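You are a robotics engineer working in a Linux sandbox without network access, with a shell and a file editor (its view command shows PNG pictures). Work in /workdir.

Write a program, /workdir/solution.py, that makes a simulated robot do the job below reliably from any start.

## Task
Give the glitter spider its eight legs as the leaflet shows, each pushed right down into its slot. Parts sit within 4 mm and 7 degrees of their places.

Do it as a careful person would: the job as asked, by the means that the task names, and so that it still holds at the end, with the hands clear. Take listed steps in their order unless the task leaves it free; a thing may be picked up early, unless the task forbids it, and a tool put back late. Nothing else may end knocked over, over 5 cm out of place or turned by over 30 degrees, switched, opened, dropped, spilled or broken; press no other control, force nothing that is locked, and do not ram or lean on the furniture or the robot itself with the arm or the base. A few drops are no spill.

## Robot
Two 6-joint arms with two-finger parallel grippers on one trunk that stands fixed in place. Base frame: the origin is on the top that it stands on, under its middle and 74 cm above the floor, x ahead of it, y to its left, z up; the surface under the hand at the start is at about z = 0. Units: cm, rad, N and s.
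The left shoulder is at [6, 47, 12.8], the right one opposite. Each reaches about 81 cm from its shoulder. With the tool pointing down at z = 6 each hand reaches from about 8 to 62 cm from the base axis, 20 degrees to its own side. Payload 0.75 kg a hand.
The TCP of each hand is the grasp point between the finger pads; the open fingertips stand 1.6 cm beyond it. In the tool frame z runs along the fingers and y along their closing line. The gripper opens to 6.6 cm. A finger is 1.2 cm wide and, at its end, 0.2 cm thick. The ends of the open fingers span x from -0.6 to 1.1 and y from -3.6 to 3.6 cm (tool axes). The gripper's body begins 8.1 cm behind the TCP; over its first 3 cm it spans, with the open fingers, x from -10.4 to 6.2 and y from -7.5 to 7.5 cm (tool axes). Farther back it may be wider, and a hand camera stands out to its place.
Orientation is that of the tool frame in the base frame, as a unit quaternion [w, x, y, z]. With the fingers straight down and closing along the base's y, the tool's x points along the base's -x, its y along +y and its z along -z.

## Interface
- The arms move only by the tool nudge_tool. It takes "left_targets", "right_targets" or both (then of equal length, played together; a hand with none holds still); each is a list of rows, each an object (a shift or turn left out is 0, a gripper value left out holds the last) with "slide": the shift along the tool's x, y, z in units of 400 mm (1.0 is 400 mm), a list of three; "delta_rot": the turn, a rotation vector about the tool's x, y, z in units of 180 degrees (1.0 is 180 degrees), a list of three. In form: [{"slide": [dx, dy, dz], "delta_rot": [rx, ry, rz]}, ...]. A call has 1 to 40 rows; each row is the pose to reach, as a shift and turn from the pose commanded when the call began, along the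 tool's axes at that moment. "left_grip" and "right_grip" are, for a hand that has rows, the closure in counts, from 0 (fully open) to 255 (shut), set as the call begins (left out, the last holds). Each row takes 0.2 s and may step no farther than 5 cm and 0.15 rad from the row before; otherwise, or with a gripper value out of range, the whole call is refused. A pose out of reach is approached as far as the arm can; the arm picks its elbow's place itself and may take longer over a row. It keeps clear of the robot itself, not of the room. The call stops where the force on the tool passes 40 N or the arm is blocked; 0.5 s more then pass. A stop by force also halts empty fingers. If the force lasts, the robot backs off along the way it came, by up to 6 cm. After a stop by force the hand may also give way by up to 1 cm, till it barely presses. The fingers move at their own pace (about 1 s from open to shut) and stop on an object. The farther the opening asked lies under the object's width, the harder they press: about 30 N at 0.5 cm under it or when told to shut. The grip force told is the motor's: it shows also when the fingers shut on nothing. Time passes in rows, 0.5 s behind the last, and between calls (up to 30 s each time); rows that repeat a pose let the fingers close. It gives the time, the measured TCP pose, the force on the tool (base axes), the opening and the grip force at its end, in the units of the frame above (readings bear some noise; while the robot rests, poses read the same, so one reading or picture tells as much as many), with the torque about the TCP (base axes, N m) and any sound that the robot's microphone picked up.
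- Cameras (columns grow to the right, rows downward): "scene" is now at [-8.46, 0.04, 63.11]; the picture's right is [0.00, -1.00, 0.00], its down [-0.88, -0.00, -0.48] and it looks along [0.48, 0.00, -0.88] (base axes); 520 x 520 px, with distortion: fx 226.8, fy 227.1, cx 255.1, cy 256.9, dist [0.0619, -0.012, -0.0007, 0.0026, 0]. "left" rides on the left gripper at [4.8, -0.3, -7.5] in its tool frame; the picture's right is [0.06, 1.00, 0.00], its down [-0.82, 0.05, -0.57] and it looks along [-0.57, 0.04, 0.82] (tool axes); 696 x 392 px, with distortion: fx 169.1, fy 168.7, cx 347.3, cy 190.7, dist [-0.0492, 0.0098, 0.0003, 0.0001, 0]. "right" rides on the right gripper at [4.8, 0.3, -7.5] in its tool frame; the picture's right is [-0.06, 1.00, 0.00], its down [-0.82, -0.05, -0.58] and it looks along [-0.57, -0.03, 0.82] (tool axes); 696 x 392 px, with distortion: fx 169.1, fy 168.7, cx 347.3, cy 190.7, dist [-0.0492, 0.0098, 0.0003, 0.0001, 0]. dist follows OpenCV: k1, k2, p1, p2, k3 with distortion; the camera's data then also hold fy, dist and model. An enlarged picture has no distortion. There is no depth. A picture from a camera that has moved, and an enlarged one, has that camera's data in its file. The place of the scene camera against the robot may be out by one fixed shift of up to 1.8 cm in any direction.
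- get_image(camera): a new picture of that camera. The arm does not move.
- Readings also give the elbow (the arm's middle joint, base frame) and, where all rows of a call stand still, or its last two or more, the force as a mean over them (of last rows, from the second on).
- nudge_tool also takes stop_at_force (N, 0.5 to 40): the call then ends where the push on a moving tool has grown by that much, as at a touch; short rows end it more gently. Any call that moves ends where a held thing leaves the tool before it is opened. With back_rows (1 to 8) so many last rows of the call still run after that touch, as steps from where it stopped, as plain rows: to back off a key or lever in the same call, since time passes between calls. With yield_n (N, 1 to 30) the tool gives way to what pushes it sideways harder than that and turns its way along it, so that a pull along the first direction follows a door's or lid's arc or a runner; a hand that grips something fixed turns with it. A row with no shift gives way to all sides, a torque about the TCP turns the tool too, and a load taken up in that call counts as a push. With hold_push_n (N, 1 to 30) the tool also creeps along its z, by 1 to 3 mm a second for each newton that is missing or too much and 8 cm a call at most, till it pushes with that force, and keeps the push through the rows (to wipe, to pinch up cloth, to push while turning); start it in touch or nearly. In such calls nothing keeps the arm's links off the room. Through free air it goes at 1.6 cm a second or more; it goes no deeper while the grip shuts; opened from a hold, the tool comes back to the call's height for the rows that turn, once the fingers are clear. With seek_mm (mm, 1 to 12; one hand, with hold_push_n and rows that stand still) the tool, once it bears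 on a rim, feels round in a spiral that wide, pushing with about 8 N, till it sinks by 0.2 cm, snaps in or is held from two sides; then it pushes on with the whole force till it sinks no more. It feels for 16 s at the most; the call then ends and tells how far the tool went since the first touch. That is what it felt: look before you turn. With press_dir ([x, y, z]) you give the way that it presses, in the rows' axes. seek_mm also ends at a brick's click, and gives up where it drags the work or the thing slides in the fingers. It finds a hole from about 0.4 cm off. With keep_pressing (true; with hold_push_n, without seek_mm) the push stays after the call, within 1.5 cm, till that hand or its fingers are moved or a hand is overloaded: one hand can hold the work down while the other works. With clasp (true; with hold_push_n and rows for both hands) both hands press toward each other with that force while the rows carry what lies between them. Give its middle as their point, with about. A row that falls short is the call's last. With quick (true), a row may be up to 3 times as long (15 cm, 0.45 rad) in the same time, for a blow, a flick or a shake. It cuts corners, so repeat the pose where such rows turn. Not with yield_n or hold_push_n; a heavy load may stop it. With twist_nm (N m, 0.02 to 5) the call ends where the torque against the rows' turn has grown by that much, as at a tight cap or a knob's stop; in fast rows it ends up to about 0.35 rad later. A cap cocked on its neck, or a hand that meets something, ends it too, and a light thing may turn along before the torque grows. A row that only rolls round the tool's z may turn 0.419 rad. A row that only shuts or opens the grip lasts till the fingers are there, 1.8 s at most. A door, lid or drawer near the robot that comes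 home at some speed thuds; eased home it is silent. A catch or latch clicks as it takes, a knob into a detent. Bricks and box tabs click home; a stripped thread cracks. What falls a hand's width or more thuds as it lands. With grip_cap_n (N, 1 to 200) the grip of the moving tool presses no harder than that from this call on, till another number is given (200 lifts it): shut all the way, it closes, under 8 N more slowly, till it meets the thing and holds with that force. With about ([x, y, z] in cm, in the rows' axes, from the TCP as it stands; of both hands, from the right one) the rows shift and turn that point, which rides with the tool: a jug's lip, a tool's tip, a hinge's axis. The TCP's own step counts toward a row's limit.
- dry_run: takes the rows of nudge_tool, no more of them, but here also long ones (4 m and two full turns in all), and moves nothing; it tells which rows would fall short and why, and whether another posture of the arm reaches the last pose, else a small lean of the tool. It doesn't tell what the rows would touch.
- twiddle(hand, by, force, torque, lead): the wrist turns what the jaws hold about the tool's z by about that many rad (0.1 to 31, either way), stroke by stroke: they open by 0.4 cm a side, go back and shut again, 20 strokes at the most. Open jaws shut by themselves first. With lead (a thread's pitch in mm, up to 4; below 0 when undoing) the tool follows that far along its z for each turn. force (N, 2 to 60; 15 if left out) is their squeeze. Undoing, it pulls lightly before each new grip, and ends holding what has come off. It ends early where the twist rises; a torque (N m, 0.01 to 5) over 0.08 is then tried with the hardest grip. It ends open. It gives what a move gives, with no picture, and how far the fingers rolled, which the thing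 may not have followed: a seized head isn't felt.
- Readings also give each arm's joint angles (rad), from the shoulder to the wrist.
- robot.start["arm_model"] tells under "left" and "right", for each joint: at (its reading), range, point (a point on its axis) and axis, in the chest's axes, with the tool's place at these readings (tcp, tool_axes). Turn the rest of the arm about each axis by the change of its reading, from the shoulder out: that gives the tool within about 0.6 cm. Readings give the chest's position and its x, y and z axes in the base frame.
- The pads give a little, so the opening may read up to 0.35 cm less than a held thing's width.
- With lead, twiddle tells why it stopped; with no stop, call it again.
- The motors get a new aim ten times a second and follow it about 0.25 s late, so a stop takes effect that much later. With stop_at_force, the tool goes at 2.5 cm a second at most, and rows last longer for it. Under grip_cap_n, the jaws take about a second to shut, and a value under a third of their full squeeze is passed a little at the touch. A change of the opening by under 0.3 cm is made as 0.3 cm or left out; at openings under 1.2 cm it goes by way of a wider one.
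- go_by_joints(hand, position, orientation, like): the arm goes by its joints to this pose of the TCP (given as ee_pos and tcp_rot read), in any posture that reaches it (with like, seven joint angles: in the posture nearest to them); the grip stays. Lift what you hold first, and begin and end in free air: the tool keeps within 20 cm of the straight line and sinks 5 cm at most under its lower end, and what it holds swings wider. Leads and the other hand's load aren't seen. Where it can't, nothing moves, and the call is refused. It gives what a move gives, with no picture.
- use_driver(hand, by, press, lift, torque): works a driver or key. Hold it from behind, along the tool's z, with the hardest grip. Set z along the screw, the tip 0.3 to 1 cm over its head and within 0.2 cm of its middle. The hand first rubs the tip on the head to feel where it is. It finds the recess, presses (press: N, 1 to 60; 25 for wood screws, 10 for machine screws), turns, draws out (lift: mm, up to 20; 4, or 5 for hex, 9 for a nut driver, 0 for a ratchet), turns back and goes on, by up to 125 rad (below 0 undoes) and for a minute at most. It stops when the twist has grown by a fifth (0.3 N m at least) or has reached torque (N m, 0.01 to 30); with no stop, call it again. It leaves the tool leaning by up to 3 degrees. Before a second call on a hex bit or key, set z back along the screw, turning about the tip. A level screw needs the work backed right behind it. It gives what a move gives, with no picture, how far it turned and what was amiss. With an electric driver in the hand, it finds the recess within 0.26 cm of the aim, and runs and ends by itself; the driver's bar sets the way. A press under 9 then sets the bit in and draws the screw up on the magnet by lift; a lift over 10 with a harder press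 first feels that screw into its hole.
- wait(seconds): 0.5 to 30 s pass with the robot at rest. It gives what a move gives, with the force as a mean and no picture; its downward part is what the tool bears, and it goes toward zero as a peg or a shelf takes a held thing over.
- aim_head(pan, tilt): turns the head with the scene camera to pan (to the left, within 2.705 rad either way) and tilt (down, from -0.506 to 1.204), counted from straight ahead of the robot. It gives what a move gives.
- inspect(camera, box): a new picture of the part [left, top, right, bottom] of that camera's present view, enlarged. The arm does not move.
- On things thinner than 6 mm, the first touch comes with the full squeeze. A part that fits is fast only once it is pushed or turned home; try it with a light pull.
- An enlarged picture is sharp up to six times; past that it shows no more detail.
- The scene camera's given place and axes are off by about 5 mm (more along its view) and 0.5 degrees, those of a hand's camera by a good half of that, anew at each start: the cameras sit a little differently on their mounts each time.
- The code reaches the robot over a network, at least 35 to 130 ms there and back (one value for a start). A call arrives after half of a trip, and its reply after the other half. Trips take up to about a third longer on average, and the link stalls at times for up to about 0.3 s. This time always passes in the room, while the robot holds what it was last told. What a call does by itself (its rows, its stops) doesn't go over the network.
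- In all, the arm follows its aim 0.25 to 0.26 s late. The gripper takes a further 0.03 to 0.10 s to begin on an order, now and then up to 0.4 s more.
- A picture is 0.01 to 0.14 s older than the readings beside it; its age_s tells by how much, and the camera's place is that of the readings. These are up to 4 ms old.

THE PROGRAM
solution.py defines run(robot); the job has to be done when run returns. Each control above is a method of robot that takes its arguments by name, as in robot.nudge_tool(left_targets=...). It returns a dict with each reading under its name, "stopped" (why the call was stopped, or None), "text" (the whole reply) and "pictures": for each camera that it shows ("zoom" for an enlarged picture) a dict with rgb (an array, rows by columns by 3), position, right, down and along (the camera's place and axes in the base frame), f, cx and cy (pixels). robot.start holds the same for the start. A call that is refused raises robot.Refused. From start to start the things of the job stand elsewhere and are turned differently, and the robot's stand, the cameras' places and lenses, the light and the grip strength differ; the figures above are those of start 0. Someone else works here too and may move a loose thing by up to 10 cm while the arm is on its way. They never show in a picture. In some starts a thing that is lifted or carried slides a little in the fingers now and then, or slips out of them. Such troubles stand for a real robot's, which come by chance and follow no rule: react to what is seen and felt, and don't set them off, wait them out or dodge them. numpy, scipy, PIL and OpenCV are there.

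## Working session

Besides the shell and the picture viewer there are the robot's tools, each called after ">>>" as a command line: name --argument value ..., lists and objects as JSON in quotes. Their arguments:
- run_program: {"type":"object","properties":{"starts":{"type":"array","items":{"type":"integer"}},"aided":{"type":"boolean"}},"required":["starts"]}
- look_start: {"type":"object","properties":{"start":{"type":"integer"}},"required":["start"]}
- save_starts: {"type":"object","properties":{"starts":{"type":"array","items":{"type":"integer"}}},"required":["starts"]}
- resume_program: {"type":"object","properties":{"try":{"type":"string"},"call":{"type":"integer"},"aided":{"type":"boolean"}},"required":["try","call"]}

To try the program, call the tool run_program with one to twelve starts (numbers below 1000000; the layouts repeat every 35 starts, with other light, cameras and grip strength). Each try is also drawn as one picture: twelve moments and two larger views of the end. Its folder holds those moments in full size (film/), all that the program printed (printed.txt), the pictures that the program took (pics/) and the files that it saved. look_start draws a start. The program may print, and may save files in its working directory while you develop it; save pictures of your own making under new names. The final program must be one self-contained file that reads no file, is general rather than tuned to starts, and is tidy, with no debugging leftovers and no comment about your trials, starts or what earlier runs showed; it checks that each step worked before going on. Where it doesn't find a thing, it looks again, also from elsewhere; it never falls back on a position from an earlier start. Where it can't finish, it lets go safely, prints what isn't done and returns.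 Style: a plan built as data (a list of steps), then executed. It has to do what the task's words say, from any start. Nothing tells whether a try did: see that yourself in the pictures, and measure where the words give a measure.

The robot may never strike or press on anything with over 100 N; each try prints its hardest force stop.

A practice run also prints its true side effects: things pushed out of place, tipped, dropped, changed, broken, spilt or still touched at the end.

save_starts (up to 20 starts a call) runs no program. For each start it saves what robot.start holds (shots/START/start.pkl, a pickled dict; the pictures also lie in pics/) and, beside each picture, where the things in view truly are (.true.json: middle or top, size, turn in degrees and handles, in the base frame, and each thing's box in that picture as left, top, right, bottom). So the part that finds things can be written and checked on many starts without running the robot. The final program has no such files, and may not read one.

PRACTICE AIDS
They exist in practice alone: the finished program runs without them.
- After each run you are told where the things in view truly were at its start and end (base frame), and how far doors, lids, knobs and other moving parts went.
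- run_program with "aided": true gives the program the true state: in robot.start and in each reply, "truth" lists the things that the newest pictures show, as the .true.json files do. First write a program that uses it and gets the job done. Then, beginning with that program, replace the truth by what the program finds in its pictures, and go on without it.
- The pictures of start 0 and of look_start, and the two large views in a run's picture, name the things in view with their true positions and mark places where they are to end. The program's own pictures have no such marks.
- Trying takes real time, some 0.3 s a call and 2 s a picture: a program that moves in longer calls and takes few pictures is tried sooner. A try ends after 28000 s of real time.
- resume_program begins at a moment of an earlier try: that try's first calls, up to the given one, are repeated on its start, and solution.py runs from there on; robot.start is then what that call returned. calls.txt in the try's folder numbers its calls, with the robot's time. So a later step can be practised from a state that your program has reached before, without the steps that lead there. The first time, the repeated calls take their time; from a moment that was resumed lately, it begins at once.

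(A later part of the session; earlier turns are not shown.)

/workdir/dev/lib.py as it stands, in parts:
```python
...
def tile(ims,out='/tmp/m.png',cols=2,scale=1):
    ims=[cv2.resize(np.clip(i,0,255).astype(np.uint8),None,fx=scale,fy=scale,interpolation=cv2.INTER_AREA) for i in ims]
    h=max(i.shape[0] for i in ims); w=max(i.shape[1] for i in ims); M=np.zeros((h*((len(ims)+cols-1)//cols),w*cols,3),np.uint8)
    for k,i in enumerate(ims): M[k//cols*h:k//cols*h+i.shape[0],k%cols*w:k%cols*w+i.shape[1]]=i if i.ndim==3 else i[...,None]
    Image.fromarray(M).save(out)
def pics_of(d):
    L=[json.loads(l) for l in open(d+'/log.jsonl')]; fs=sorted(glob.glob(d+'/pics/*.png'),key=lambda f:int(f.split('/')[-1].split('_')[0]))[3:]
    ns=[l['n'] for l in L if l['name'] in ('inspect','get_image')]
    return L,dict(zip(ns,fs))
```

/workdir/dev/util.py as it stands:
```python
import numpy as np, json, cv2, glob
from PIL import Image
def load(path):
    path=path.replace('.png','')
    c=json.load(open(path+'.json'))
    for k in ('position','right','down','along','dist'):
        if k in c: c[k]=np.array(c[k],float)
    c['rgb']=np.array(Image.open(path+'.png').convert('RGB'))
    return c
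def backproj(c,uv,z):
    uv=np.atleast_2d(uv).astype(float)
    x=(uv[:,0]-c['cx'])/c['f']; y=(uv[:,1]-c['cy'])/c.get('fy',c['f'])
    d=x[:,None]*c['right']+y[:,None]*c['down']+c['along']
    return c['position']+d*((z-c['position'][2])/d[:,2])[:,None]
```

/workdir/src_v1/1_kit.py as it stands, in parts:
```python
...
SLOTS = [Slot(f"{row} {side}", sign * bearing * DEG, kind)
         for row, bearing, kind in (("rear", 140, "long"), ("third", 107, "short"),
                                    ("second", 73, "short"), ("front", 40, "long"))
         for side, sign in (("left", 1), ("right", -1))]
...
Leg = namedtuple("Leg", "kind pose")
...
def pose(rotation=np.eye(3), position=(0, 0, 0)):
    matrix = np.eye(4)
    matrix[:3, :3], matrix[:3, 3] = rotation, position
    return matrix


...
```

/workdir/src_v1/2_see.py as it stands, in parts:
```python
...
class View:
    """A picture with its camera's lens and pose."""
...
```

>>> run_program --starts '[1,2,3,4,5,6]' --aided true

```text
start 1: the program ran to its end; ended at 710 s after 491 calls; force stops 0; side effects: none; picture: runs/014_start1/film.png
truly, at the start (base frame, cm): spider body middle [38.9, 3.3, 3.4], turned -159.0 degrees; long spider leg middle [24.9, -21.7, 7.0], turned -111.0 degrees; short spider leg middle [31.0, -22.6, 5.9], turned -111.0 degrees; long spider leg middle [36.2, -25.9, 7.0], turned -111.0 degrees; short spider leg middle [42.2, -26.9, 5.9], turned -111.0 degrees; short spider leg middle [23.4, 29.9, 5.9], turned 95.0 degrees; short spider leg middle [29.4, 30.4, 5.9], turned 95.0 degrees; long spider leg middle [35.2, 32.1, 7.0], turned 95.0 degrees; long spider leg middle [41.2, 32.6, 7.0], turned 95.0 degrees; spider parts board middle [32.2, 31.7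, 2.1], turned -85.0 degrees; spider fittings board middle [33.3, -24.7, 2.1], turned -111.0 degrees; spider leaflet middle [60.1, 4.9, 13.3], turned -88.0 degrees
truly, at the end (base frame, cm): spider body middle [23.2, 0.1, 3.4], turned -150.0 degrees; long spider leg middle [30.0, -0.8, 5.8], turned -18.0 degrees; short spider leg middle [17.4, -3.3, 4.7], turned -131.0 degrees; long spider leg middle [14.3, 4.6, 5.8], turned 162.0 degrees; short spider leg middle [27.0, 7.2, 4.7], turned 47.0 degrees; short spider leg middle [22.7, 30.4, 5.9], turned 94.0 degrees; short spider leg middle [29.0, 3.7, 4.7], turned 15.0 degrees; long spider leg middle [20.9, -6.3, 5.8], turned -98.0 degrees; long spider leg middle [23.4, 10.2, 5.8], turned 82.0 degrees; spider parts board middle [31.5, 32.1, 2.1], turned -86.0 degrees; spider fittings board middle [32.7, -25.2, 2.1], turned -110.0 degrees
add_leg: the left hand does not see the long leg where it was
add_leg: the right hand does not see the body where it was
add_leg: the right hand does not see the body where it was
add_leg: the right hand does not see the body where it was
add_leg: the right hand does not see the body where it was
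Not done: add_leg Slot(name='second left', bearing=1.2740903539558606, kind='short')
add_leg: the right hand does not see the body where it was

start 2: the program ran to its end; ended at 627 s after 404 calls; force stops 2, the hardest at 44 N; side effects: spider leg7 is still touched; picture: runs/014_start2/film.png
truly, at the start (base frame, cm): spider body middle [30.9, -1.7, 3.4], turned -7.0 degrees; long spider leg middle [23.9, -27.3, 7.0], turned -103.0 degrees; short spider leg middle [30.0, -27.5, 5.9], turned -103.0 degrees; long spider leg middle [35.6, -30.0, 7.0], turned -103.0 degrees; short spider leg middle [41.7, -30.2, 5.9], turned -103.0 degrees; short spider leg middle [24.7, 25.2, 5.9], turned 92.0 degrees; short spider leg middle [30.7, 25.3, 5.9], turned 92.0 degrees; long spider leg middle [36.6, 26.8, 7.0], turned 92.0 degrees; long spider leg middle [42.6, 26.9, 7.0], turned 92.0 degrees; spider fittings board middle [32.6, -29.3, 2.1], turned -103.0 degrees; spider parts board middle [33.6, 26.5, 2.1], turned -88.0 degrees; spider leaflet middle [60.7, -4.4, 13.3], turned -86.0 degrees
truly, at the end (base frame, cm): spider body middle [23.5, 3.4, 3.4], turned -9.0 degrees; long spider leg middle [18.9, 8.4, 5.8], turned 121.0 degrees; short spider leg middle [29.8, -27.7, 5.9], turned -102.0 degrees; long spider leg middle [35.4, -30.1, 7.0], turned -102.0 degrees; short spider leg middle [41.5, -30.2, 5.9], turned -102.0 degrees; short spider leg middle [24.6, 25.3, 5.9], turned 92.0 degrees; short spider leg middle [23.8, 36.1, 29.7], turned -32.0 degrees; long spider leg middle [29.4, 6.8, 5.8], turned 41.0 degrees; long spider leg middle [42.5, 27.0, 7.0], turned 92.0 degrees; spider fittings board middle [32.4, -29.4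, 2.1], turned -102.0 degrees; spider parts board middle [33.5, 26.6, 2.1], turned -89.0 degrees
add_leg: the left arm was stopped: stopped in row 3 (left hand): the 
add_leg: the left arm was stopped: stopped in row 4 (left hand): the 
add_leg: the left hand does not see the body where it was
Not done: add_leg Slot(name='third left', bearing=1.8675022996339325, kind='short')
add_leg: the left hand does not see the body where it was
add_leg: the left hand does not see the body where it was
add_leg: the left hand does not see the body where it was
Not done: add_leg Slot(name='third right', bearing=-1.8675022996339325, kind='short')
add_leg: the left hand does not see the leg in its fingers
add_leg: the left hand does not see the body where it was
add_leg: the left hand does not see the body where it was
Not done: add_leg Slot(name='second left', bearing=1.2740903539558606, kind='short')
add_leg: the left hand does not see the body where it was
add_leg: the left hand does not see the body where it was
add_leg: the left hand does not see the body where it was
Not done: add_leg Slot(name='second right', bearing=-1.2740903539558606, kind='short')
add_leg: the left hand does not see the body where it was
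add_leg: the left hand does not see the body where it was
add_leg: the left hand does not see the body where it was
Not done: add_leg Slot(name='front left', bearing=0.6981317007977318, kind='long')
add_leg: the left hand does not see the body where it was
add_leg: the left hand does not see the body where it was
add_leg: the left hand does not see the body where it was
Not done: add_leg Slot(name='front right', bearing=-0.6981317007977318, kind='long')

start 3: the program ran to its end; ended at 720 s after 514 calls; force stops 0; side effects: spider leg1 is still touched; picture: runs/014_start3/film.png
truly, at the start (base frame, cm): spider body middle [27.6, -9.0, 3.4], turned 47.0 degrees; long spider leg middle [20.3, -35.4, 7.0], turned -79.0 degrees; short spider leg middle [26.0, -33.1, 5.9], turned -79.0 degrees; long spider leg middle [32.1, -33.2, 7.0], turned -79.0 degrees; short spider leg middle [37.8, -30.8, 5.9], turned -79.0 degrees; short spider leg middle [20.7, 17.8, 5.9], turned 94.0 degrees; short spider leg middle [26.7, 18.3, 5.9], turned 94.0 degrees; long spider leg middle [32.6, 20.0, 7.0], turned 94.0 degrees; long spider leg middle [38.6, 20.4, 7.0], turned 94.0 degrees; spider fittings board middle [29.1, -33.7, 2.1], turned -79.0 degrees; spider parts board middle [29.6, 19.6, 2.1], turned -86.0 degrees; spider leaflet middle [55.5, -6.4, 13.3], turned -92.0 degrees
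truly, at the end (base frame, cm): spider body middle [19.1, -1.9, 3.4], turned 73.0 degrees; long spider leg middle [27.7, -33.7, 26.3], turned 31.0 degrees; short spider leg middle [21.0, -9.7, 4.7], turned -92.0 degrees; long spider leg middle [16.6, 4.4, 5.8], turned 122.0 degrees; short spider leg middle [17.1, -8.4, 4.7], turned -126.0 degrees; short spider leg middle [21.1, 4.5, 4.7], turned 90.0 degrees; short spider leg middle [25.1, 3.4, 4.7], turned 56.0 degrees; long spider leg middle [13.4, -5.7, 5.8], turned -158.0 degrees; long spider leg middle [28.8, 0.6, 5.8], turned 21.0 degrees; spider fittings board middle [28.3, -34.3, 2.1], turned -77.0 degrees; spider parts board middle [29.1, 20.0, 2.1], turned -87.0 degrees
add_leg: the right hand does not see the body where it was
add_leg: the right hand does not see the body where it was
add_leg: the right hand does not see the body where it was
add_leg: the left hand does not see the body where it was
add_leg: the right hand does not see the body where it was
add_leg: no long leg is to be seen
add_leg: no long leg is to be seen
Not done: add_leg Slot(name='front right', bearing=-0.6981317007977318, kind='long')

start 4: the program ran to its end; ended at 438 s after 319 calls; force stops 0; side effects: none; picture: runs/014_start4/film.png
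truly, at the start (base frame, cm): spider body middle [24.7, -3.0, 3.4], turned -64.0 degrees; long spider leg middle [22.3, -25.5, 7.0], turned -97.0 degrees; short spider leg middle [28.4, -25.0, 5.9], turned -97.0 degrees; long spider leg middle [34.2, -26.9, 7.0], turned -97.0 degrees; short spider leg middle [40.3, -26.5, 5.9], turned -97.0 degrees; short spider leg middle [18.6, 29.6, 5.9], turned 86.0 degrees; short spider leg middle [24.6, 29.2, 5.9], turned 86.0 degrees; long spider leg middle [30.7, 30.0, 7.0], turned 86.0 degrees; long spider leg middle [36.7, 29.6, 7.0], turned 86.0 degrees; spider parts board middle [27.6, 30.0, 2.1], turned -94.0 degrees; spider leaflet middle [54.6, 7.6, 13.3], turned -91.0 degrees; spider fittings board middle [31.2, -26.5, 2.1], turned -97.0 degrees
truly, at the end (base frame, cm): spider body middle [29.5, 3.1, 3.4], turned -55.0 degrees; long spider leg middle [22.3, -25.5, 7.0], turned -97.0 degrees; short spider leg middle [28.4, -25.0, 5.9], turned -97.0 degrees; long spider leg middle [34.2, -26.9, 7.0], turned -97.0 degrees; short spider leg middle [40.3, -26.5, 5.9], turned -97.0 degrees; short spider leg middle [18.6, 29.6, 5.9], turned 86.0 degrees; short spider leg middle [24.6, 29.2, 5.9], turned 86.0 degrees; long spider leg middle [30.7, 30.0, 7.0], turned 86.0 degrees; long spider leg middle [36.7, 29.6, 7.0], turned 86.0 degrees; spider parts board middle [27.6, 30.0, 2.1], turned -94.0 degrees; spider fittings board middle [31.2, -26.5, 2.1], turned -97.0 degrees
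hand does not see the body where it was
get_to_know: the right hand does not see the body where it was
get_to_know: the right hand does not see the body where it was
Not done: get_to_know left
get_to_know: the right hand does not see the body where it was
get_to_know: the right hand does not see the body where it was
get_to_know: the right hand does not see the body where it was
Not done: get_to_know right
add_leg: the right hand does not see the body where it was
add_leg: the right hand does not see the body where it was
add_leg: the right hand does not see the body where it was
Not done: add_leg Slot(name='rear left', bearing=2.443460952792061, kind='long')
add_leg: the right hand does not see the body where it was
add_leg: the right hand does not see the body where it was
add_leg: the right hand does not see the body where it was
Not done: add_leg Slot(name='rear right', bearing=-2.443460952792061, kind='long')
add_leg: the right hand does not see the body where it was
add_leg: the right hand does not see the body where it was
add_leg: the right hand does not see the body where it was
Not done: add_leg Slot(name='third left', bearing=1.8675022996339325, kind='short')
add_leg: the right hand does not see the body where it was
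add_leg: the right hand does not see the body where it was
add_leg: the right hand does not see the body where it was
Not done: add_leg Slot(name='third right', bearing=-1.8675022996339325, kind='short')
add_leg: the right hand does not see the body where it was
add_leg: the right hand does not see the body where it was
add_leg: the right hand does not see the body where it was
Not done: add_leg Slot(name='second left', bearing=1.2740903539558606, kind='short')
add_leg: the right hand does not see the body where it was
add_leg: the right hand does not see the body where it was
add_leg: the right hand does not see the body where it was
Not done: add_leg Slot(name='second right', bearing=-1.2740903539558606, kind='short')
add_leg: the right hand does not see the body where it was
add_leg: the right hand does not see the body where it was
add_leg: the right hand does not see the body where it was
Not done: add_leg Slot(name='front left', bearing=0.6981317007977318, kind='long')
add_leg: the right hand does not see the body where it was
add_leg: the right hand does not see the body where it was
add_leg: the right hand does not see the body where it was
Not done: add_leg Slot(name='front right', bearing=-0.6981317007977318, kind='long')

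start 5: the program ran to its end; ended at 638 s after 518 calls; force stops 0; side effects: spider body is still touched; spider leg7 is still touched; picture: runs/014_start5/film.png
truly, at the start (base frame, cm): spider body middle [32.1, -7.5, 3.4], turned 76.0 degrees; long spider leg middle [26.4, -35.8, 7.0], turned -74.0 degrees; short spider leg middle [31.9, -33.0, 5.9], turned -74.0 degrees; long spider leg middle [38.0, -32.6, 7.0], turned -74.0 degrees; short spider leg middle [43.4, -29.8, 5.9], turned -74.0 degrees; short spider leg middle [24.1, 23.1, 5.9], turned 99.0 degrees; short spider leg middle [30.0, 24.1, 5.9], turned 99.0 degrees; long spider leg middle [35.7, 26.2, 7.0], turned 99.0 degrees; long spider leg middle [41.6, 27.2, 7.0], turned 99.0 degrees; spider fittings board middle [35.0, -33.3, 2.1], turned -74.0 degrees; spider parts board middle [32.7, 25.6, 2.1], turned -81.0 degrees; spider leaflet middle [62.1, -4.3, 13.3], turned -88.0 degrees
truly, at the end (base frame, cm): spider body middle [14.0, 31.5, 6.7], turned 80.0 degrees; long spider leg middle [26.1, -36.0, 7.0], turned -74.0 degrees; short spider leg middle [31.5, -33.2, 5.9], turned -74.0 degrees; long spider leg middle [9.1, 27.4, 0.4], turned 68.0 degrees; short spider leg middle [43.1, -29.9, 5.9], turned -74.0 degrees; short spider leg middle [0.3, 22.5, 0.4], turned 135.0 degrees; short spider leg middle [14.2, 27.8, 29.9], turned -66.0 degrees; long spider leg middle [12.3, 14.9, 0.7], turned -18.0 degrees; long spider leg middle [41.4, 27.7, 7.0], turned 98.0 degrees; spider parts board middle [32.5, 26.2, 2.1], turned -82.0 degrees; spider fittings board middle [34.7, -33.5, 2.1], turned -74.0 degrees
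add_leg: the right hand does not see the long leg where it was
add_leg: the right hand does not see the short leg where it was
add_leg: the right hand does not see the short leg where it was
add_leg: the right hand does not see the short leg where it was
Not done: add_leg Slot(name='third right', bearing=-1.8675022996339325, kind='short')
add_leg: the left hand does not see the body where it was
add_leg: the body is not to be seen
add_leg: the body is not to be seen
Not done: add_leg Slot(name='second left', bearing=1.2740903539558606, kind='short')
add_leg: the body is not to be seen
add_leg: the body is not to be seen
add_leg: the body is not to be seen
Not done: add_leg Slot(name='second right', bearing=-1.2740903539558606, kind='short')
add_leg: the body is not to be seen
add_leg: the body is not to be seen
add_leg: the body is not to be seen
Not done: add_leg Slot(name='front left', bearing=0.6981317007977318, kind='long')
add_leg: the body is not to be seen
add_leg: the body is not to be seen
add_leg: the body is not to be seen
Not done: add_leg Slot(name='front right', bearing=-0.6981317007977318, kind='long')
check: the body is not to be seen
check: the body is not to be seen
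check: the body is not to be seen
Not done: check

start 6: the program ran to its end; ended at 706 s after 528 calls; force stops 0; side effects: spider leg3 is still touched; picture: runs/014_start6/film.png
truly, at the start (base frame, cm): spider body middle [21.9, 2.9, 3.4], turned 103.0 degrees; long spider leg middle [21.0, -26.0, 7.0], turned -82.0 degrees; short spider leg middle [26.8, -24.0, 5.9], turned -82.0 degrees; long spider leg middle [32.9, -24.3, 7.0], turned -82.0 degrees; short spider leg middle [38.7, -22.2, 5.9], turned -82.0 degrees; short spider leg middle [21.0, 27.3, 5.9], turned 92.0 degrees; short spider leg middle [27.0, 27.5, 5.9], turned 92.0 degrees; long spider leg middle [33.0, 28.9, 7.0], turned 92.0 degrees; long spider leg middle [39.0, 29.1, 7.0], turned 92.0 degrees; spider parts board middle [29.9, 28.6, 2.1], turned -88.0 degrees; spider fittings board middle [29.9, -24.7, 2.1], turned -82.0 degrees; spider leaflet middle [55.7, 3.5, 13.3], turned -91.0 degrees
truly, at the end (base frame, cm): spider body middle [15.3, -14.0, 3.4], turned 154.0 degrees; long spider leg middle [8.7, -15.5, 5.8], turned -156.0 degrees; short spider leg middle [30.2, 6.9, 0.4], turned 2.0 degrees; long spider leg middle [32.7, -24.7, 7.0], turned -80.0 degrees; short spider leg middle [25.3, -35.0, 27.2], turned 31.0 degrees; short spider leg middle [5.2, -9.7, 0.4], turned 18.0 degrees; short spider leg middle [9.3, -10.9, 4.7], turned 170.0 degrees; long spider leg middle [18.0, -19.9, 6.6], turned -76.0 degrees; long spider leg middle [38.3, 29.5, 7.0], turned 90.0 degrees; spider parts board middle [29.2, 29.2, 2.1], turned -89.0 degrees; spider fittings board middle [29.7, -25.2, 2.1], turned -80.0 degrees
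add_leg: the left hand does not see the body where it was
add_leg: the right hand does not see the leg in its fingers
add_leg: the right hand does not see the body where it was
add_leg: no short leg is to be seen
add_leg: no short leg is to be seen
Not done: add_leg Slot(name='second right', bearing=-1.2740903539558606, kind='short')
add_leg: the right hand does not see the body where it was
add_leg: the body is not to be seen
add_leg: the body is not to be seen
Not done: add_leg Slot(name='front left', bearing=0.6981317007977318, kind='long')
add_leg: the body is not to be seen
add_leg: the body is not to be seen
add_leg: the body is not to be seen
Not done: add_leg Slot(name='front right', bearing=-0.6981317007977318, kind='long')
check: the body is not to be seen
```

```bash
cd /workdir; for s in 1 2 3 4 5 6; do tail -1 runs/014_start$s/log.jsonl | cut -c1-40; done; grep -v "hover\|  up\|  down\|  enter" runs/014_start5/dbg.txt | cut -c1-190 | sed -n '28,140p'
```

```text
{"n": 491, "wall": 882.5, "name": "inspe
{"n": 404, "wall": 960.6, "name": "inspe
{"n": 514, "wall": 935.4, "name": "inspe
{"n": 319, "wall": 593.4, "name": "inspe
{"n": 518, "wall": 935.4, "name": "inspe
{"n": 528, "wall": 1066.3, "name": "insp
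[57] sight body 4 336 1.0 [  3.1 -11.    0.1   0.1  -0.1  -0.2]
[58] sight body 0.3 336 1.0 [-0.1 -0.   0.3 -0.1 -0.   0. ]
[60] sight body 1.5 330 0.98 [-2.1 -3.4  0.4  0.2  0.1 -0.1]
[62] sight body 1.5 315 0.94 [-0.1 -0.4  0.1  0.2  0.   0. ]
[64] sight body 1.5 321 0.96 [-0.1  0.2 -0.4  0.5  0.1 -0. ]
[64] calibrated right 0.43 [ 0.2  0.2 -0.  -1.7  0.5 -1.1] [ 0.   0.3 -0. ] [  1.9 -12.    0.    0.    0.   -0.2]
[67] scene body 0.97 318 0.95
[67] == add_leg Slot(name='rear left', bearing=2.443460952792061, kind='long')
[71] scene body 0.98 318 0.95
[71] survey [ 22.5  -2.5 -22.7] true [22.2 -2.5] -23 shift [-0.6  0.3 -0.5] s(25,19,100) l(37,-28,-75) s(31,20,100) l(37,21,100) s(31,-29,-75) l(25,-31,-75) s(43,-26,-75) l(43,22,100) t=144
[71] ease 2.02
[75] sight leg 2.5 73 0.43 [-0.7 -9.3 -0.2 -1.5 -0.1 -3.2]
[75] SETBACK the right hand does not see the long leg where it was
[81] scene body 0.98 315 0.94
[81] survey [ 22.5  -2.5 -22.7] true [22.2 -2.5] -23 shift [-0.6  0.3 -0.5] l(37,-28,-75) s(25,19,100) l(37,21,100) s(31,20,100) s(31,-29,-75) l(25,-31,-75) l(43,22,100) s(43,-26,-75) t=165
[81] ease 2.02
[85] sight leg 2.5 86 0.49 [ 0.1 -8.2 -0.4 -1.4 -0.  -2.7]
[87] sight leg 0.5 100 0.68 [ 2.9 -0.7 -0.9 -0.7  0.   1.2]
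[89] sight leg 0.3 106 0.72 [-1.1  0.3  0.1 -0.  -0.  -0.1]
[90] at leg [-0.9  0.6  0.3  0.1 -0.   0.1]
[97] sight load 0.74 167 0.64 [-2.5  0.7 -0.2  0.1  1.  -0.9] [-4.   0.1  0.9 -0.   1.2 -0.8]
[99] sight body 3 336 1.0 [ 1.4 -6.2 -0.4 -0.1  0.2 -0.1]
[101] sight body 1 304 0.97 [ 0.4  0.7  0.7 -0.2  0.4 -0.1]
[103] sight load 0.71 195 0.71 [-0.3  0.1  1.2 -0.   0.1  0. ] [-4.3  0.2  2.1 -0.   1.3 -0.7]
[106] sight body 0.2 267 0.88 [ 0.1  0.2  0.4 -0.1 -0.2  0. ]
[126] sight body 1 261 0.91 [-0.2  0.3 -0.6 -0.1 -0.   0.5]
[127] seat rear left 125 0.79 [-0.  -0.3  1.4 -1.3 -0.6 -1.9]
[127] == add_leg Slot(name='rear right', bearing=-2.443460952792061, kind='long')
[133] scene body 0.94 254 0.92
[133] survey [ 22.5  -2.5 -22.2] true [22.2 -2.5] -22 shift [-0.6  0.3 -0.5] s(43,-26,-74) s(25,19,100) s(31,20,100) l(37,21,100) l(25,-31,-74) s(31,-30,-74) l(43,22,100) t=256
[133] ease 2.17
[137] sight leg 2.5 158 0.95 [ 4.3  1.7 -0.3  0.6 -0.4 -0.1]
[139] sight leg 0.5 100 0.93 [-0.5 -0.4 -1.2 -0.3  0.  -0.5]
[141] sight leg 0.3 98 0.92 [-0.3 -0.4 -0.5 -0.  -0.   0.2]
[142] at leg [ 0.3 -1.2 -1.1 -0.1  0.1 -0. ]
[149] sight load 0.87 142 0.72 [-0.2 -1.   0.3  0.8  1.5  0. ] [ 0.1 -0.   0.9  0.8  1.4  0.1]
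[151] sight body 3 272 0.91 [-1.2  6.1 -0.7  0.7  0.5 -0.1]
[153] sight body 1 217 0.77 [ 0.6 -0.1  0.7 -1.3 -0.4  0.2]
[155] sight load 0.89 168 0.84 [ 0.2 -0.  -0.1 -0.1 -0.5  0.1] [ 0.3 -0.1  0.8  0.6  0.8  0.2]
[158] sight body 0.2 201 0.73 [ 0.4 -0.1  0.3  0.1 -0.1 -0. ]
[178] sight body 1 200 0.76 [-0.4 -0.1  0.1  0.6  0.6 -0. ]
[179] seat rear right 100 0.82 [-0.  -0.1  1.   1.3 -0.1  0.9]
[179] == add_leg Slot(name='third left', bearing=1.8675022996339325, kind='short')
[185] scene body 0.85 192 0.9
[185] survey [ 22.5  -2.5 -22.2] true [22.2 -2.5] -22 shift [-0.6  0.3 -0.5] s(43,-26,-74) l(43,23,100) s(25,20,100) s(31,21,100) s(31,-30,-74) l(25,-31,-74) t=348
[185] ease 2.17
[189] sight leg 2.5 99 0.7 [ 3.3  0.8 -0.2  0.4 -0.3 -0.3]
[191] sight leg 0.5 70 0.97 [-0.4 -0.3 -0.4 -0.2  0.  -0. ]
[193] sight leg 0.3 82 0.95 [-0.2 -0.3 -0.6 -0.   0.  -0.2]
[194] at leg [-0.4 -1.3 -0.4  0.1 -0.  -0.5]
[201] sight load 0.88 156 0.85 [-0.1 -1.2  0.4  0.2  1.5  0.6] [-0.7 -0.2  1.2  0.3  1.4  0.2]
[203] sight body 3 259 0.98 [-1.4  6.2 -1.1  0.4  0.3  0. ]
[205] sight body 1 235 0.96 [ 0.6 -0.6  0.9 -0.5  0.1  0. ]
[207] sight load 0.9 144 0.82 [ 0.  -0.  -0.  -0.1  0.1 -0.2] [-0.7 -0.2  1.2  0.2  1.5  0. ]
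[210] sight body 0.2 215 0.93 [ 0.2 -0.4  0.2 -0.1 -0.1  0.1]
[229] sight body 1 218 0.96 [-2.4  7.9 -0.1  0.2 -0.1  4.4]
[230] seat third left 111 0.79 [ 0.  -0.2  1.  -0.4  0.   0.8]
[230] == add_leg Slot(name='third right', bearing=-1.8675022996339325, kind='short')
[236] scene body 0.88 152 0.85
[236] survey [ 22.6  -1.7 -17.8] true [22.2 -1.7] -18 shift [-0.6  0.3 -0.5] l(43,23,99) s(31,21,100) s(43,-26,-74) s(31,-30,-74) l(25,-31,-74) t=431
[236] ease 2.06
[240] sight leg 2.5 44 0.33 [-9.1 -7.8 -0.1 -0.5 -0.2 -4.3]
[240] SETBACK the right hand does not see the short leg where it was
[246] scene body 0.89 153 0.85
[246] survey [ 22.6  -1.7 -17.8] true [22.2 -1.7] -18 shift [-0.6  0.3 -0.5] l(43,23,100) s(31,21,100) s(43,-26,-74) l(25,-31,-74) s(31,-30,-74) t=455
[246] ease 2.06
[250] sight leg 2.5 39 0.29 [-8.9 -7.2  0.  -0.3 -0.1 -4.8]
[250] SETBACK the right hand does not see the short leg where it was
[256] scene body 0.88 154 0.86
[256] survey [ 22.6  -1.7 -17.8] true [22.2 -1.7] -18 shift [-0.6  0.3 -0.5] s(31,21,100) l(43,23,100) s(43,-26,-74) l(25,-31,-74) s(31,-30,-74) t=478
[256] ease 2.06
[260] sight leg 2.5 49 0.37 [-8.4 -6.9 -0.1 -0.7 -0.  -4.3]
[260] SETBACK the right hand does not see the short leg where it was
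[260] == add_leg Slot(name='second left', bearing=1.2740903539558606, kind='short')
[266] scene body 0.89 154 0.86
[266] survey [ 22.6  -1.7 -17.8] true [22.2 -1.7] -18 shift [-0.6  0.3 -0.5] s(43,-26,-74) s(31,21,100) l(43,23,99) l(25,-31,-74) s(31,-30,-74) t=501
[266] ease 2.06
[270] sight leg 2.5 96 0.77 [ 3.7  2.4 -0.1  0.4 -0.4 -0.4]
[272] sight leg 0.5 84 0.98 [-0.7 -0.4  0.4 -0.3  0.  -0.4]
[274] sight leg 0.3 79 0.92 [-0.2 -0.3 -0.5 -0.  -0.   0. ]
[275] at leg [-0.2 -0.1 -0.5 -0.2 -0.1 -0. ]
[282] sight load 0.93 162 0.85 [-0.  -0.5 -0.1  0.3  1.1  0. ] [-0.9 -0.2  0.3  0.3  1.3  0.3]
[284] sight body 3 220 0.97 [-0.9  6.3 -1.1  0.5  0.6  0.1]
[286] sight body 1 205 0.95 [ 0.3 -0.9  1.2 -0.6  0.1 -0. ]
[288] sight load 0.77 82 0.48 [-0.1 -0.  11.3 -0.1 10.5 -0. ] [-0.7 -0.3 11.6  0.2 11.8  0.3]
[291] sight body 0.2 149 0.88 [ 0.5  0.6  0.1 -0.1 -0.3  0.1]
[315] sight body 3 202 0.97 [ 1.1  1.4 -0.9  0.2  0.1 -1.3]
[317] sight body 1 167 0.87 [ 0.9 -0.5  1.  -0.2 -0.   0. ]
[319] sight load 0.63 79 0.46 [ 1.9 -0.2  2.  -0.4  9.3 -0.6] [ 1.6 -0.4 13.2 -0.3 21.2 -0.3]
[322] sight body 0.2 131 0.8 [ 0.3  0.8 -0.1  0.2 -0.2  0.1]
[351] sight body 3 10 0.05 [16.9 36.4  9.2  0.  -0.2 -7.3]
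[351] SETBACK the left hand does not see the body where it was
[362] SETBACK the body is not to be seen
[374] SETBACK the body is not to be seen
[374] == add_leg Slot(name='second right', bearing=-1.2740903539558606, kind='short')
[386] SETBACK the body is not to be seen
[398] SETBACK the body is not to be seen
[410] SETBACK the body is not to be seen
[410] == add_leg Slot(name='front left', bearing=0.6981317007977318, kind='long')
[422] SETBACK the body is not to be seen
[434] SETBACK the body is not to be seen
[446] SETBACK the body is not to be seen
[446] == add_leg Slot(name='front right', bearing=-0.6981317007977318, kind='long')
[458] SETBACK the body is not to be seen
[470] SETBACK the body is not to be seen
[482] SETBACK the body is not to be seen
[482] == check
[494] SETBACK the body is not to be seen
[506] SETBACK the body is not to be seen
[518] SETBACK the body is not to be seen
```

View /workdir/runs/014_start5/film.png

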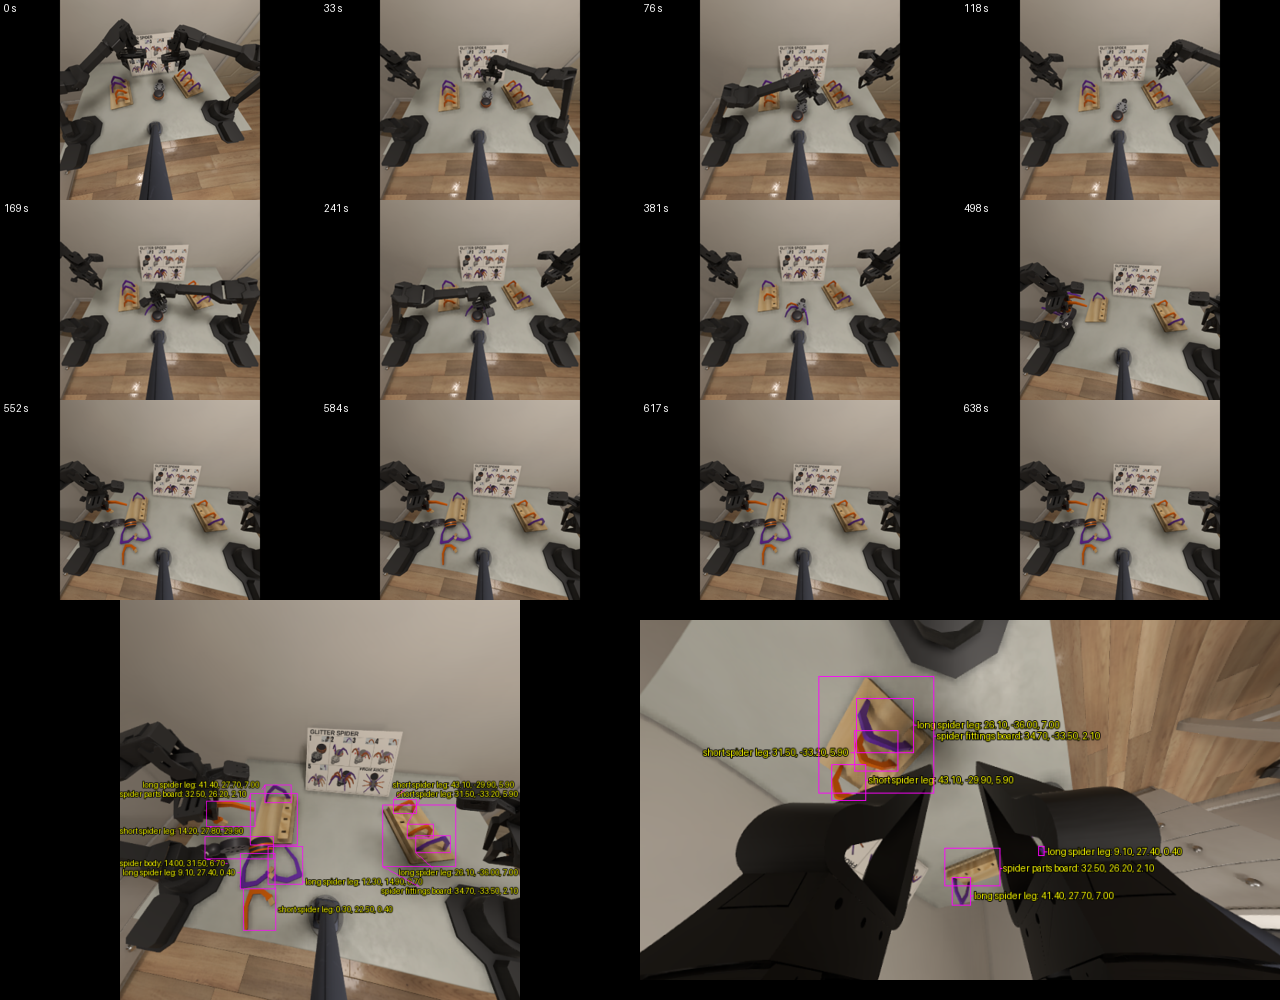

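```bash
cd /workdir && awk -F'[][]' '$2>=286 && $2<=351' runs/014_start5/dbg.txt | cut -c1-150; cd dev; cat >> lib.py <<'E'

class Run:
    def __init__(s,d):
        s.d=d if d.startswith('/') else glob.glob(f'/workdir/runs/{d}')[0]; s.L,s.P=pics_of(s.d); s.by={l['n']:l for l in s.L}
    def view(s,n):
        st=s.by[n]['st']; v=View(load(s.P[n]),np.array(st['gain']))
        if 'cam' in st: v.pose=np.array(st['cam'])
        else: v.pose[:3,3]+=st['shift']
        return v
    def state(s,n):
        st=dict(s.by[n]['st'])
        for k in ('body','tool','cam'):
            if st.get(k) is not None: st[k]=np.array(st[k])
        st['fitted']=[SLOTS[i] for i in st['fitted']]
        if st.get('load'): st['load']=Leg(st['load'][0],np.array(st['load'][1]))
        return st
    def truth(s,n): return s.by[n]['truth']
E
python3 - <<'E'
from lib import *
R=Run('014_start5')
ns=[281,282,287,288,291,318,319,322,351]
for n in (281,287,291,315,318,322,351):
    print(n,[(t['name'][:6],t['centre'],t['size'],t['yaw']) for t in R.truth(n) if 'body' in t['name'] or ('short' in t['name'] and t['centre'][2]>5)], R.state(n)['tool'][:3,3])
tile([R.view(n).rgb for n in ns],'/tmp/m.png',3,0.6)
E
```

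```text
[286] sight body 1 205 0.95 [ 0.3 -0.9  1.2 -0.6  0.1 -0. ]
[288] sight load 0.77 82 0.48 [-0.1 -0.  11.3 -0.1 10.5 -0. ] [-0.7 -0.3 11.6  0.2 11.8  0.3]
[291] sight body 0.2 149 0.88 [ 0.5  0.6  0.1 -0.1 -0.3  0.1]
[291]   hover [ 0.6  0.6 38.   0.6 -0.2  0.1]
[292]   hover [-1.6 -0.2 35.1  0.4 -0.2  0. ]
[293]   hover [-3.  -2.4 32.5 -0.1  0.2  0. ]
[294]   hover [-3.8 -0.6 30.5 -0.2  0.3 -0.4]
[295]   hover [-5.4  0.2 23.5 -0.5  0.6 -0.6]
[296]   hover [-5.3  0.1 23.  -0.8  0.9 -0.8]
[297]   hover [-4.7  0.5 22.5 -0.9  1.  -0.9]
[298]   hover [ 1.4  2.  17.5 -0.3  0.6 -0.7]
[299]   enter [ 3.3  3.  17.3 -0.   0.5 -0.5] 0.0
[300]   enter [ 3.3  3.  17.2  0.2  0.4 -0.5] 2.8
[301]   enter [ 3.1  2.5 16.5  0.5  0.  -0.3] 7.6
[302]   enter [ 2.7  0.7 16.1  0.8 -0.2 -0.2] -0.9
[303]   enter [ 2.5  0.2 15.9  0.6 -0.3 -0.2] 3.1
[304]   enter [ 2.  -0.7 15.3  0.6 -0.3 -0.2] 5.2
[305]   enter [ 1.9 -0.8 14.7  0.7 -0.3 -0.2] 10.3
[306]   down [ 1.4 -2.9 11.6  0.3 -0.3 -0.3] [-2.9  8.8 12.1]
[307]   down [ 1.5 -3.2 11.2  0.3 -0.4 -0.3] [-5.2 12.9 17.9]
[308]   down [ 1.8 -3.3 10.3  0.  -0.4 -0.3] [-5.5 13.9 24.9]
[309]   down [ 1.1 -3.4  8.6 -0.1 -0.2 -0.5] [-5.9 15.2 27.4]
[310]   up [ 1.2 -3.2  8.6 -0.1 -0.4 -0.5] [-4.  14.2 16.7]
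[311]   up [ 1.4 -3.   8.9  0.3 -0.6 -0.3] [-2.4  9.6  5.1]
[312]   up [ 1.3 -3.   8.9  0.3 -0.5 -0.3] [-3.  10.2  3. ]
[315] sight body 3 202 0.97 [ 1.1  1.4 -0.9  0.2  0.1 -1.3]
[317] sight body 1 167 0.87 [ 0.9 -0.5  1.  -0.2 -0.   0. ]
[319] sight load 0.63 79 0.46 [ 1.9 -0.2  2.  -0.4  9.3 -0.6] [ 1.6 -0.4 13.2 -0.3 21.2 -0.3]
[322] sight body 0.2 131 0.8 [ 0.3  0.8 -0.1  0.2 -0.2  0.1]
[322]   hover [ 0.  -0.2 43.5  0.1 -0.1  0. ]
[323]   hover [-1.5 -1.7 41.4 -0.2  0.2 -0.1]
[324]   hover [-1.3 -1.3 35.2 -0.3  0.1 -0.1]
[325]   hover [-0.4 -0.2 29.7 -0.1  0.  -0.3]
[326]   hover [-2.2 -0.3 25.8 -0.4  0.2 -0.4]
[327]   hover [-1.9 -0.1 23.2 -0.4  0.2 -0.4]
[328]   hover [-1.8  0.  23.1 -0.6  0.3 -0.5]
[329]   hover [-1.7  0.  23.  -0.6  0.4 -0.6]
[330]   enter [-1.7  0.2 22.5 -0.8  0.6 -0.7] 0.0
[331]   enter [-1.6  0.1 22.2 -0.8  0.6 -0.7] 0.4
[332]   enter [-1.4  0.  21.5 -1.   0.7 -0.9] 2.2
[333]   enter [-1.4  0.1 20.6 -1.1  0.9 -1.1] 5.9
[334]   enter [-1.4 -0.1 20.1 -1.3  1.  -1.1] 7.0
[335]   enter [-0.9 -0.1 19.6 -1.3  1.  -1.1] 1.3
[336]   enter [-0.6  0.1 18.8 -1.3  1.2 -1.2] 4.1
[337]   enter [-0.5  0.1 18.3 -1.3  1.1 -1.3] 5.7
[338]   enter [-0.2 -0.  16.6 -1.5  1.2 -1.4] 6.5
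[339]   enter [ 0.2  0.2 16.  -1.3  1.3 -1.3] 0.0
[340]   enter [ 0.7 -0.  15.6 -1.3  1.2 -1.3] 0.8
[341]   enter [ 0.8  0.2 14.6 -1.3  1.2 -1.3] 4.3
[342]   down [ 1.6 -0.3 10.9 -1.3  1.2 -1.4] [-1.  -1.2 11.7]
[343]   down [ 1.7 -0.6 10.6 -1.5  1.2 -1.4] [-1.8 -0.7 19.4]
[344]   down [ 1.8 -0.9 10.3 -1.8  1.2 -1.4] [-3.4  1.4 25.2]
[345]   down [ 2.  -1.2  9.9 -2.   1.1 -1.2] [-5.1  4.3 30.8]
[346]   up [ 2.2 -1.  10.1 -1.9  1.1 -1.2] [-2.2  3.2 17.3]
[347]   up [ 2.4 -0.7 10.2 -1.5  0.9 -1.2] [-1.   2.2  9.9]
[348]   up [ 2.7 -0.3 10.6 -1.3  0.9 -1. ] [-0.1  0.6  6.3]
[351] sight body 3 10 0.05 [16.9 36.4  9.2  0.  -0.2 -7.3]
[351] SETBACK the left hand does not see the body where it was
281 [('spider', [20.2, -1.0, 3.4], [9.4, 21.7, 6.8], 72.0), ('short ', [31.5, -33.2, 5.9], [10.2, 0.8, 9.3], -74.0), ('short ', [43.1, -29.9, 5.9], [10.2, 0.8, 9.3], -74.0), ('short ', [29.9, 24.4, 19.2], [10.2, 0.8, 9.3], 99.0)] [30.54 22.15 20.71]
287 [('spider', [20.2, -1.0, 3.4], [9.4, 21.7, 6.8], 72.0), ('short ', [31.5, -33.2, 5.9], [10.2, 0.8, 9.3], -74.0), ('short ', [43.1, -29.9, 5.9], [10.2, 0.8, 9.3], -74.0), ('short ', [26.5, 3.8, 11.5], [10.2, 0.8, 9.3], 55.0)] [25.15  1.89 13.18]
291 [('spider', [20.2, -1.0, 3.4], [9.4, 21.7, 6.8], 72.0), ('short ', [31.5, -33.2, 5.9], [10.2, 0.8, 9.3], -74.0), ('short ', [43.1, -29.9, 5.9], [10.2, 0.8, 9.3], -74.0), ('short ', [26.3, 4.0, 8.1], [10.2, 0.8, 9.3], 55.0)] [24.86  1.96  9.12]
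315 [('spider', [20.5, -1.0, 3.4], [9.4, 21.7, 6.8], 71.0), ('short ', [31.5, -33.2, 5.9], [10.2, 0.8, 9.3], -74.0), ('short ', [43.1, -29.9, 5.9], [10.2, 0.8, 9.3], -74.0), ('short ', [26.5, 3.8, 18.2], [10.2, 0.8, 9.3], 55.0)] [25.    1.83 19.67]
318 [('spider', [20.5, -1.0, 3.4], [9.4, 21.7, 6.8], 71.0), ('short ', [31.5, -33.2, 5.9], [10.2, 0.8, 9.3], -74.0), ('short ', [43.1, -29.9, 5.9], [10.2, 0.8, 9.3], -74.0), ('short ', [26.7, 3.9, 10.8], [10.2, 0.8, 9.3], 53.0)] [25.15  1.84 12.36]
322 [('spider', [20.5, -1.0, 3.4], [9.4, 21.7, 6.8], 71.0), ('short ', [31.5, -33.2, 5.9], [10.2, 0.8, 9.3], -74.0), ('short ', [43.1, -29.9, 5.9], [10.2, 0.8, 9.3], -74.0), ('short ', [26.4, 3.7, 8.6], [10.2, 0.8, 9.3], 54.0)] [24.86  1.5   9.52]
351 [('spider', [21.7, 0.1, 13.4], [9.4, 21.7, 6.8], 78.0), ('short ', [31.5, -33.2, 5.9], [10.2, 0.8, 9.3], -74.0), ('short ', [43.1, -29.9, 5.9], [10.2, 0.8, 9.3], -74.0), ('short ', [22.3, 5.0, 18.3], [10.2, 0.8, 9.3], 96.0), ('short ', [26.3, 3.2, 19.6], [10.2, 0.8, 9.3], 56.0)] [25.14  1.64 19.24]
```

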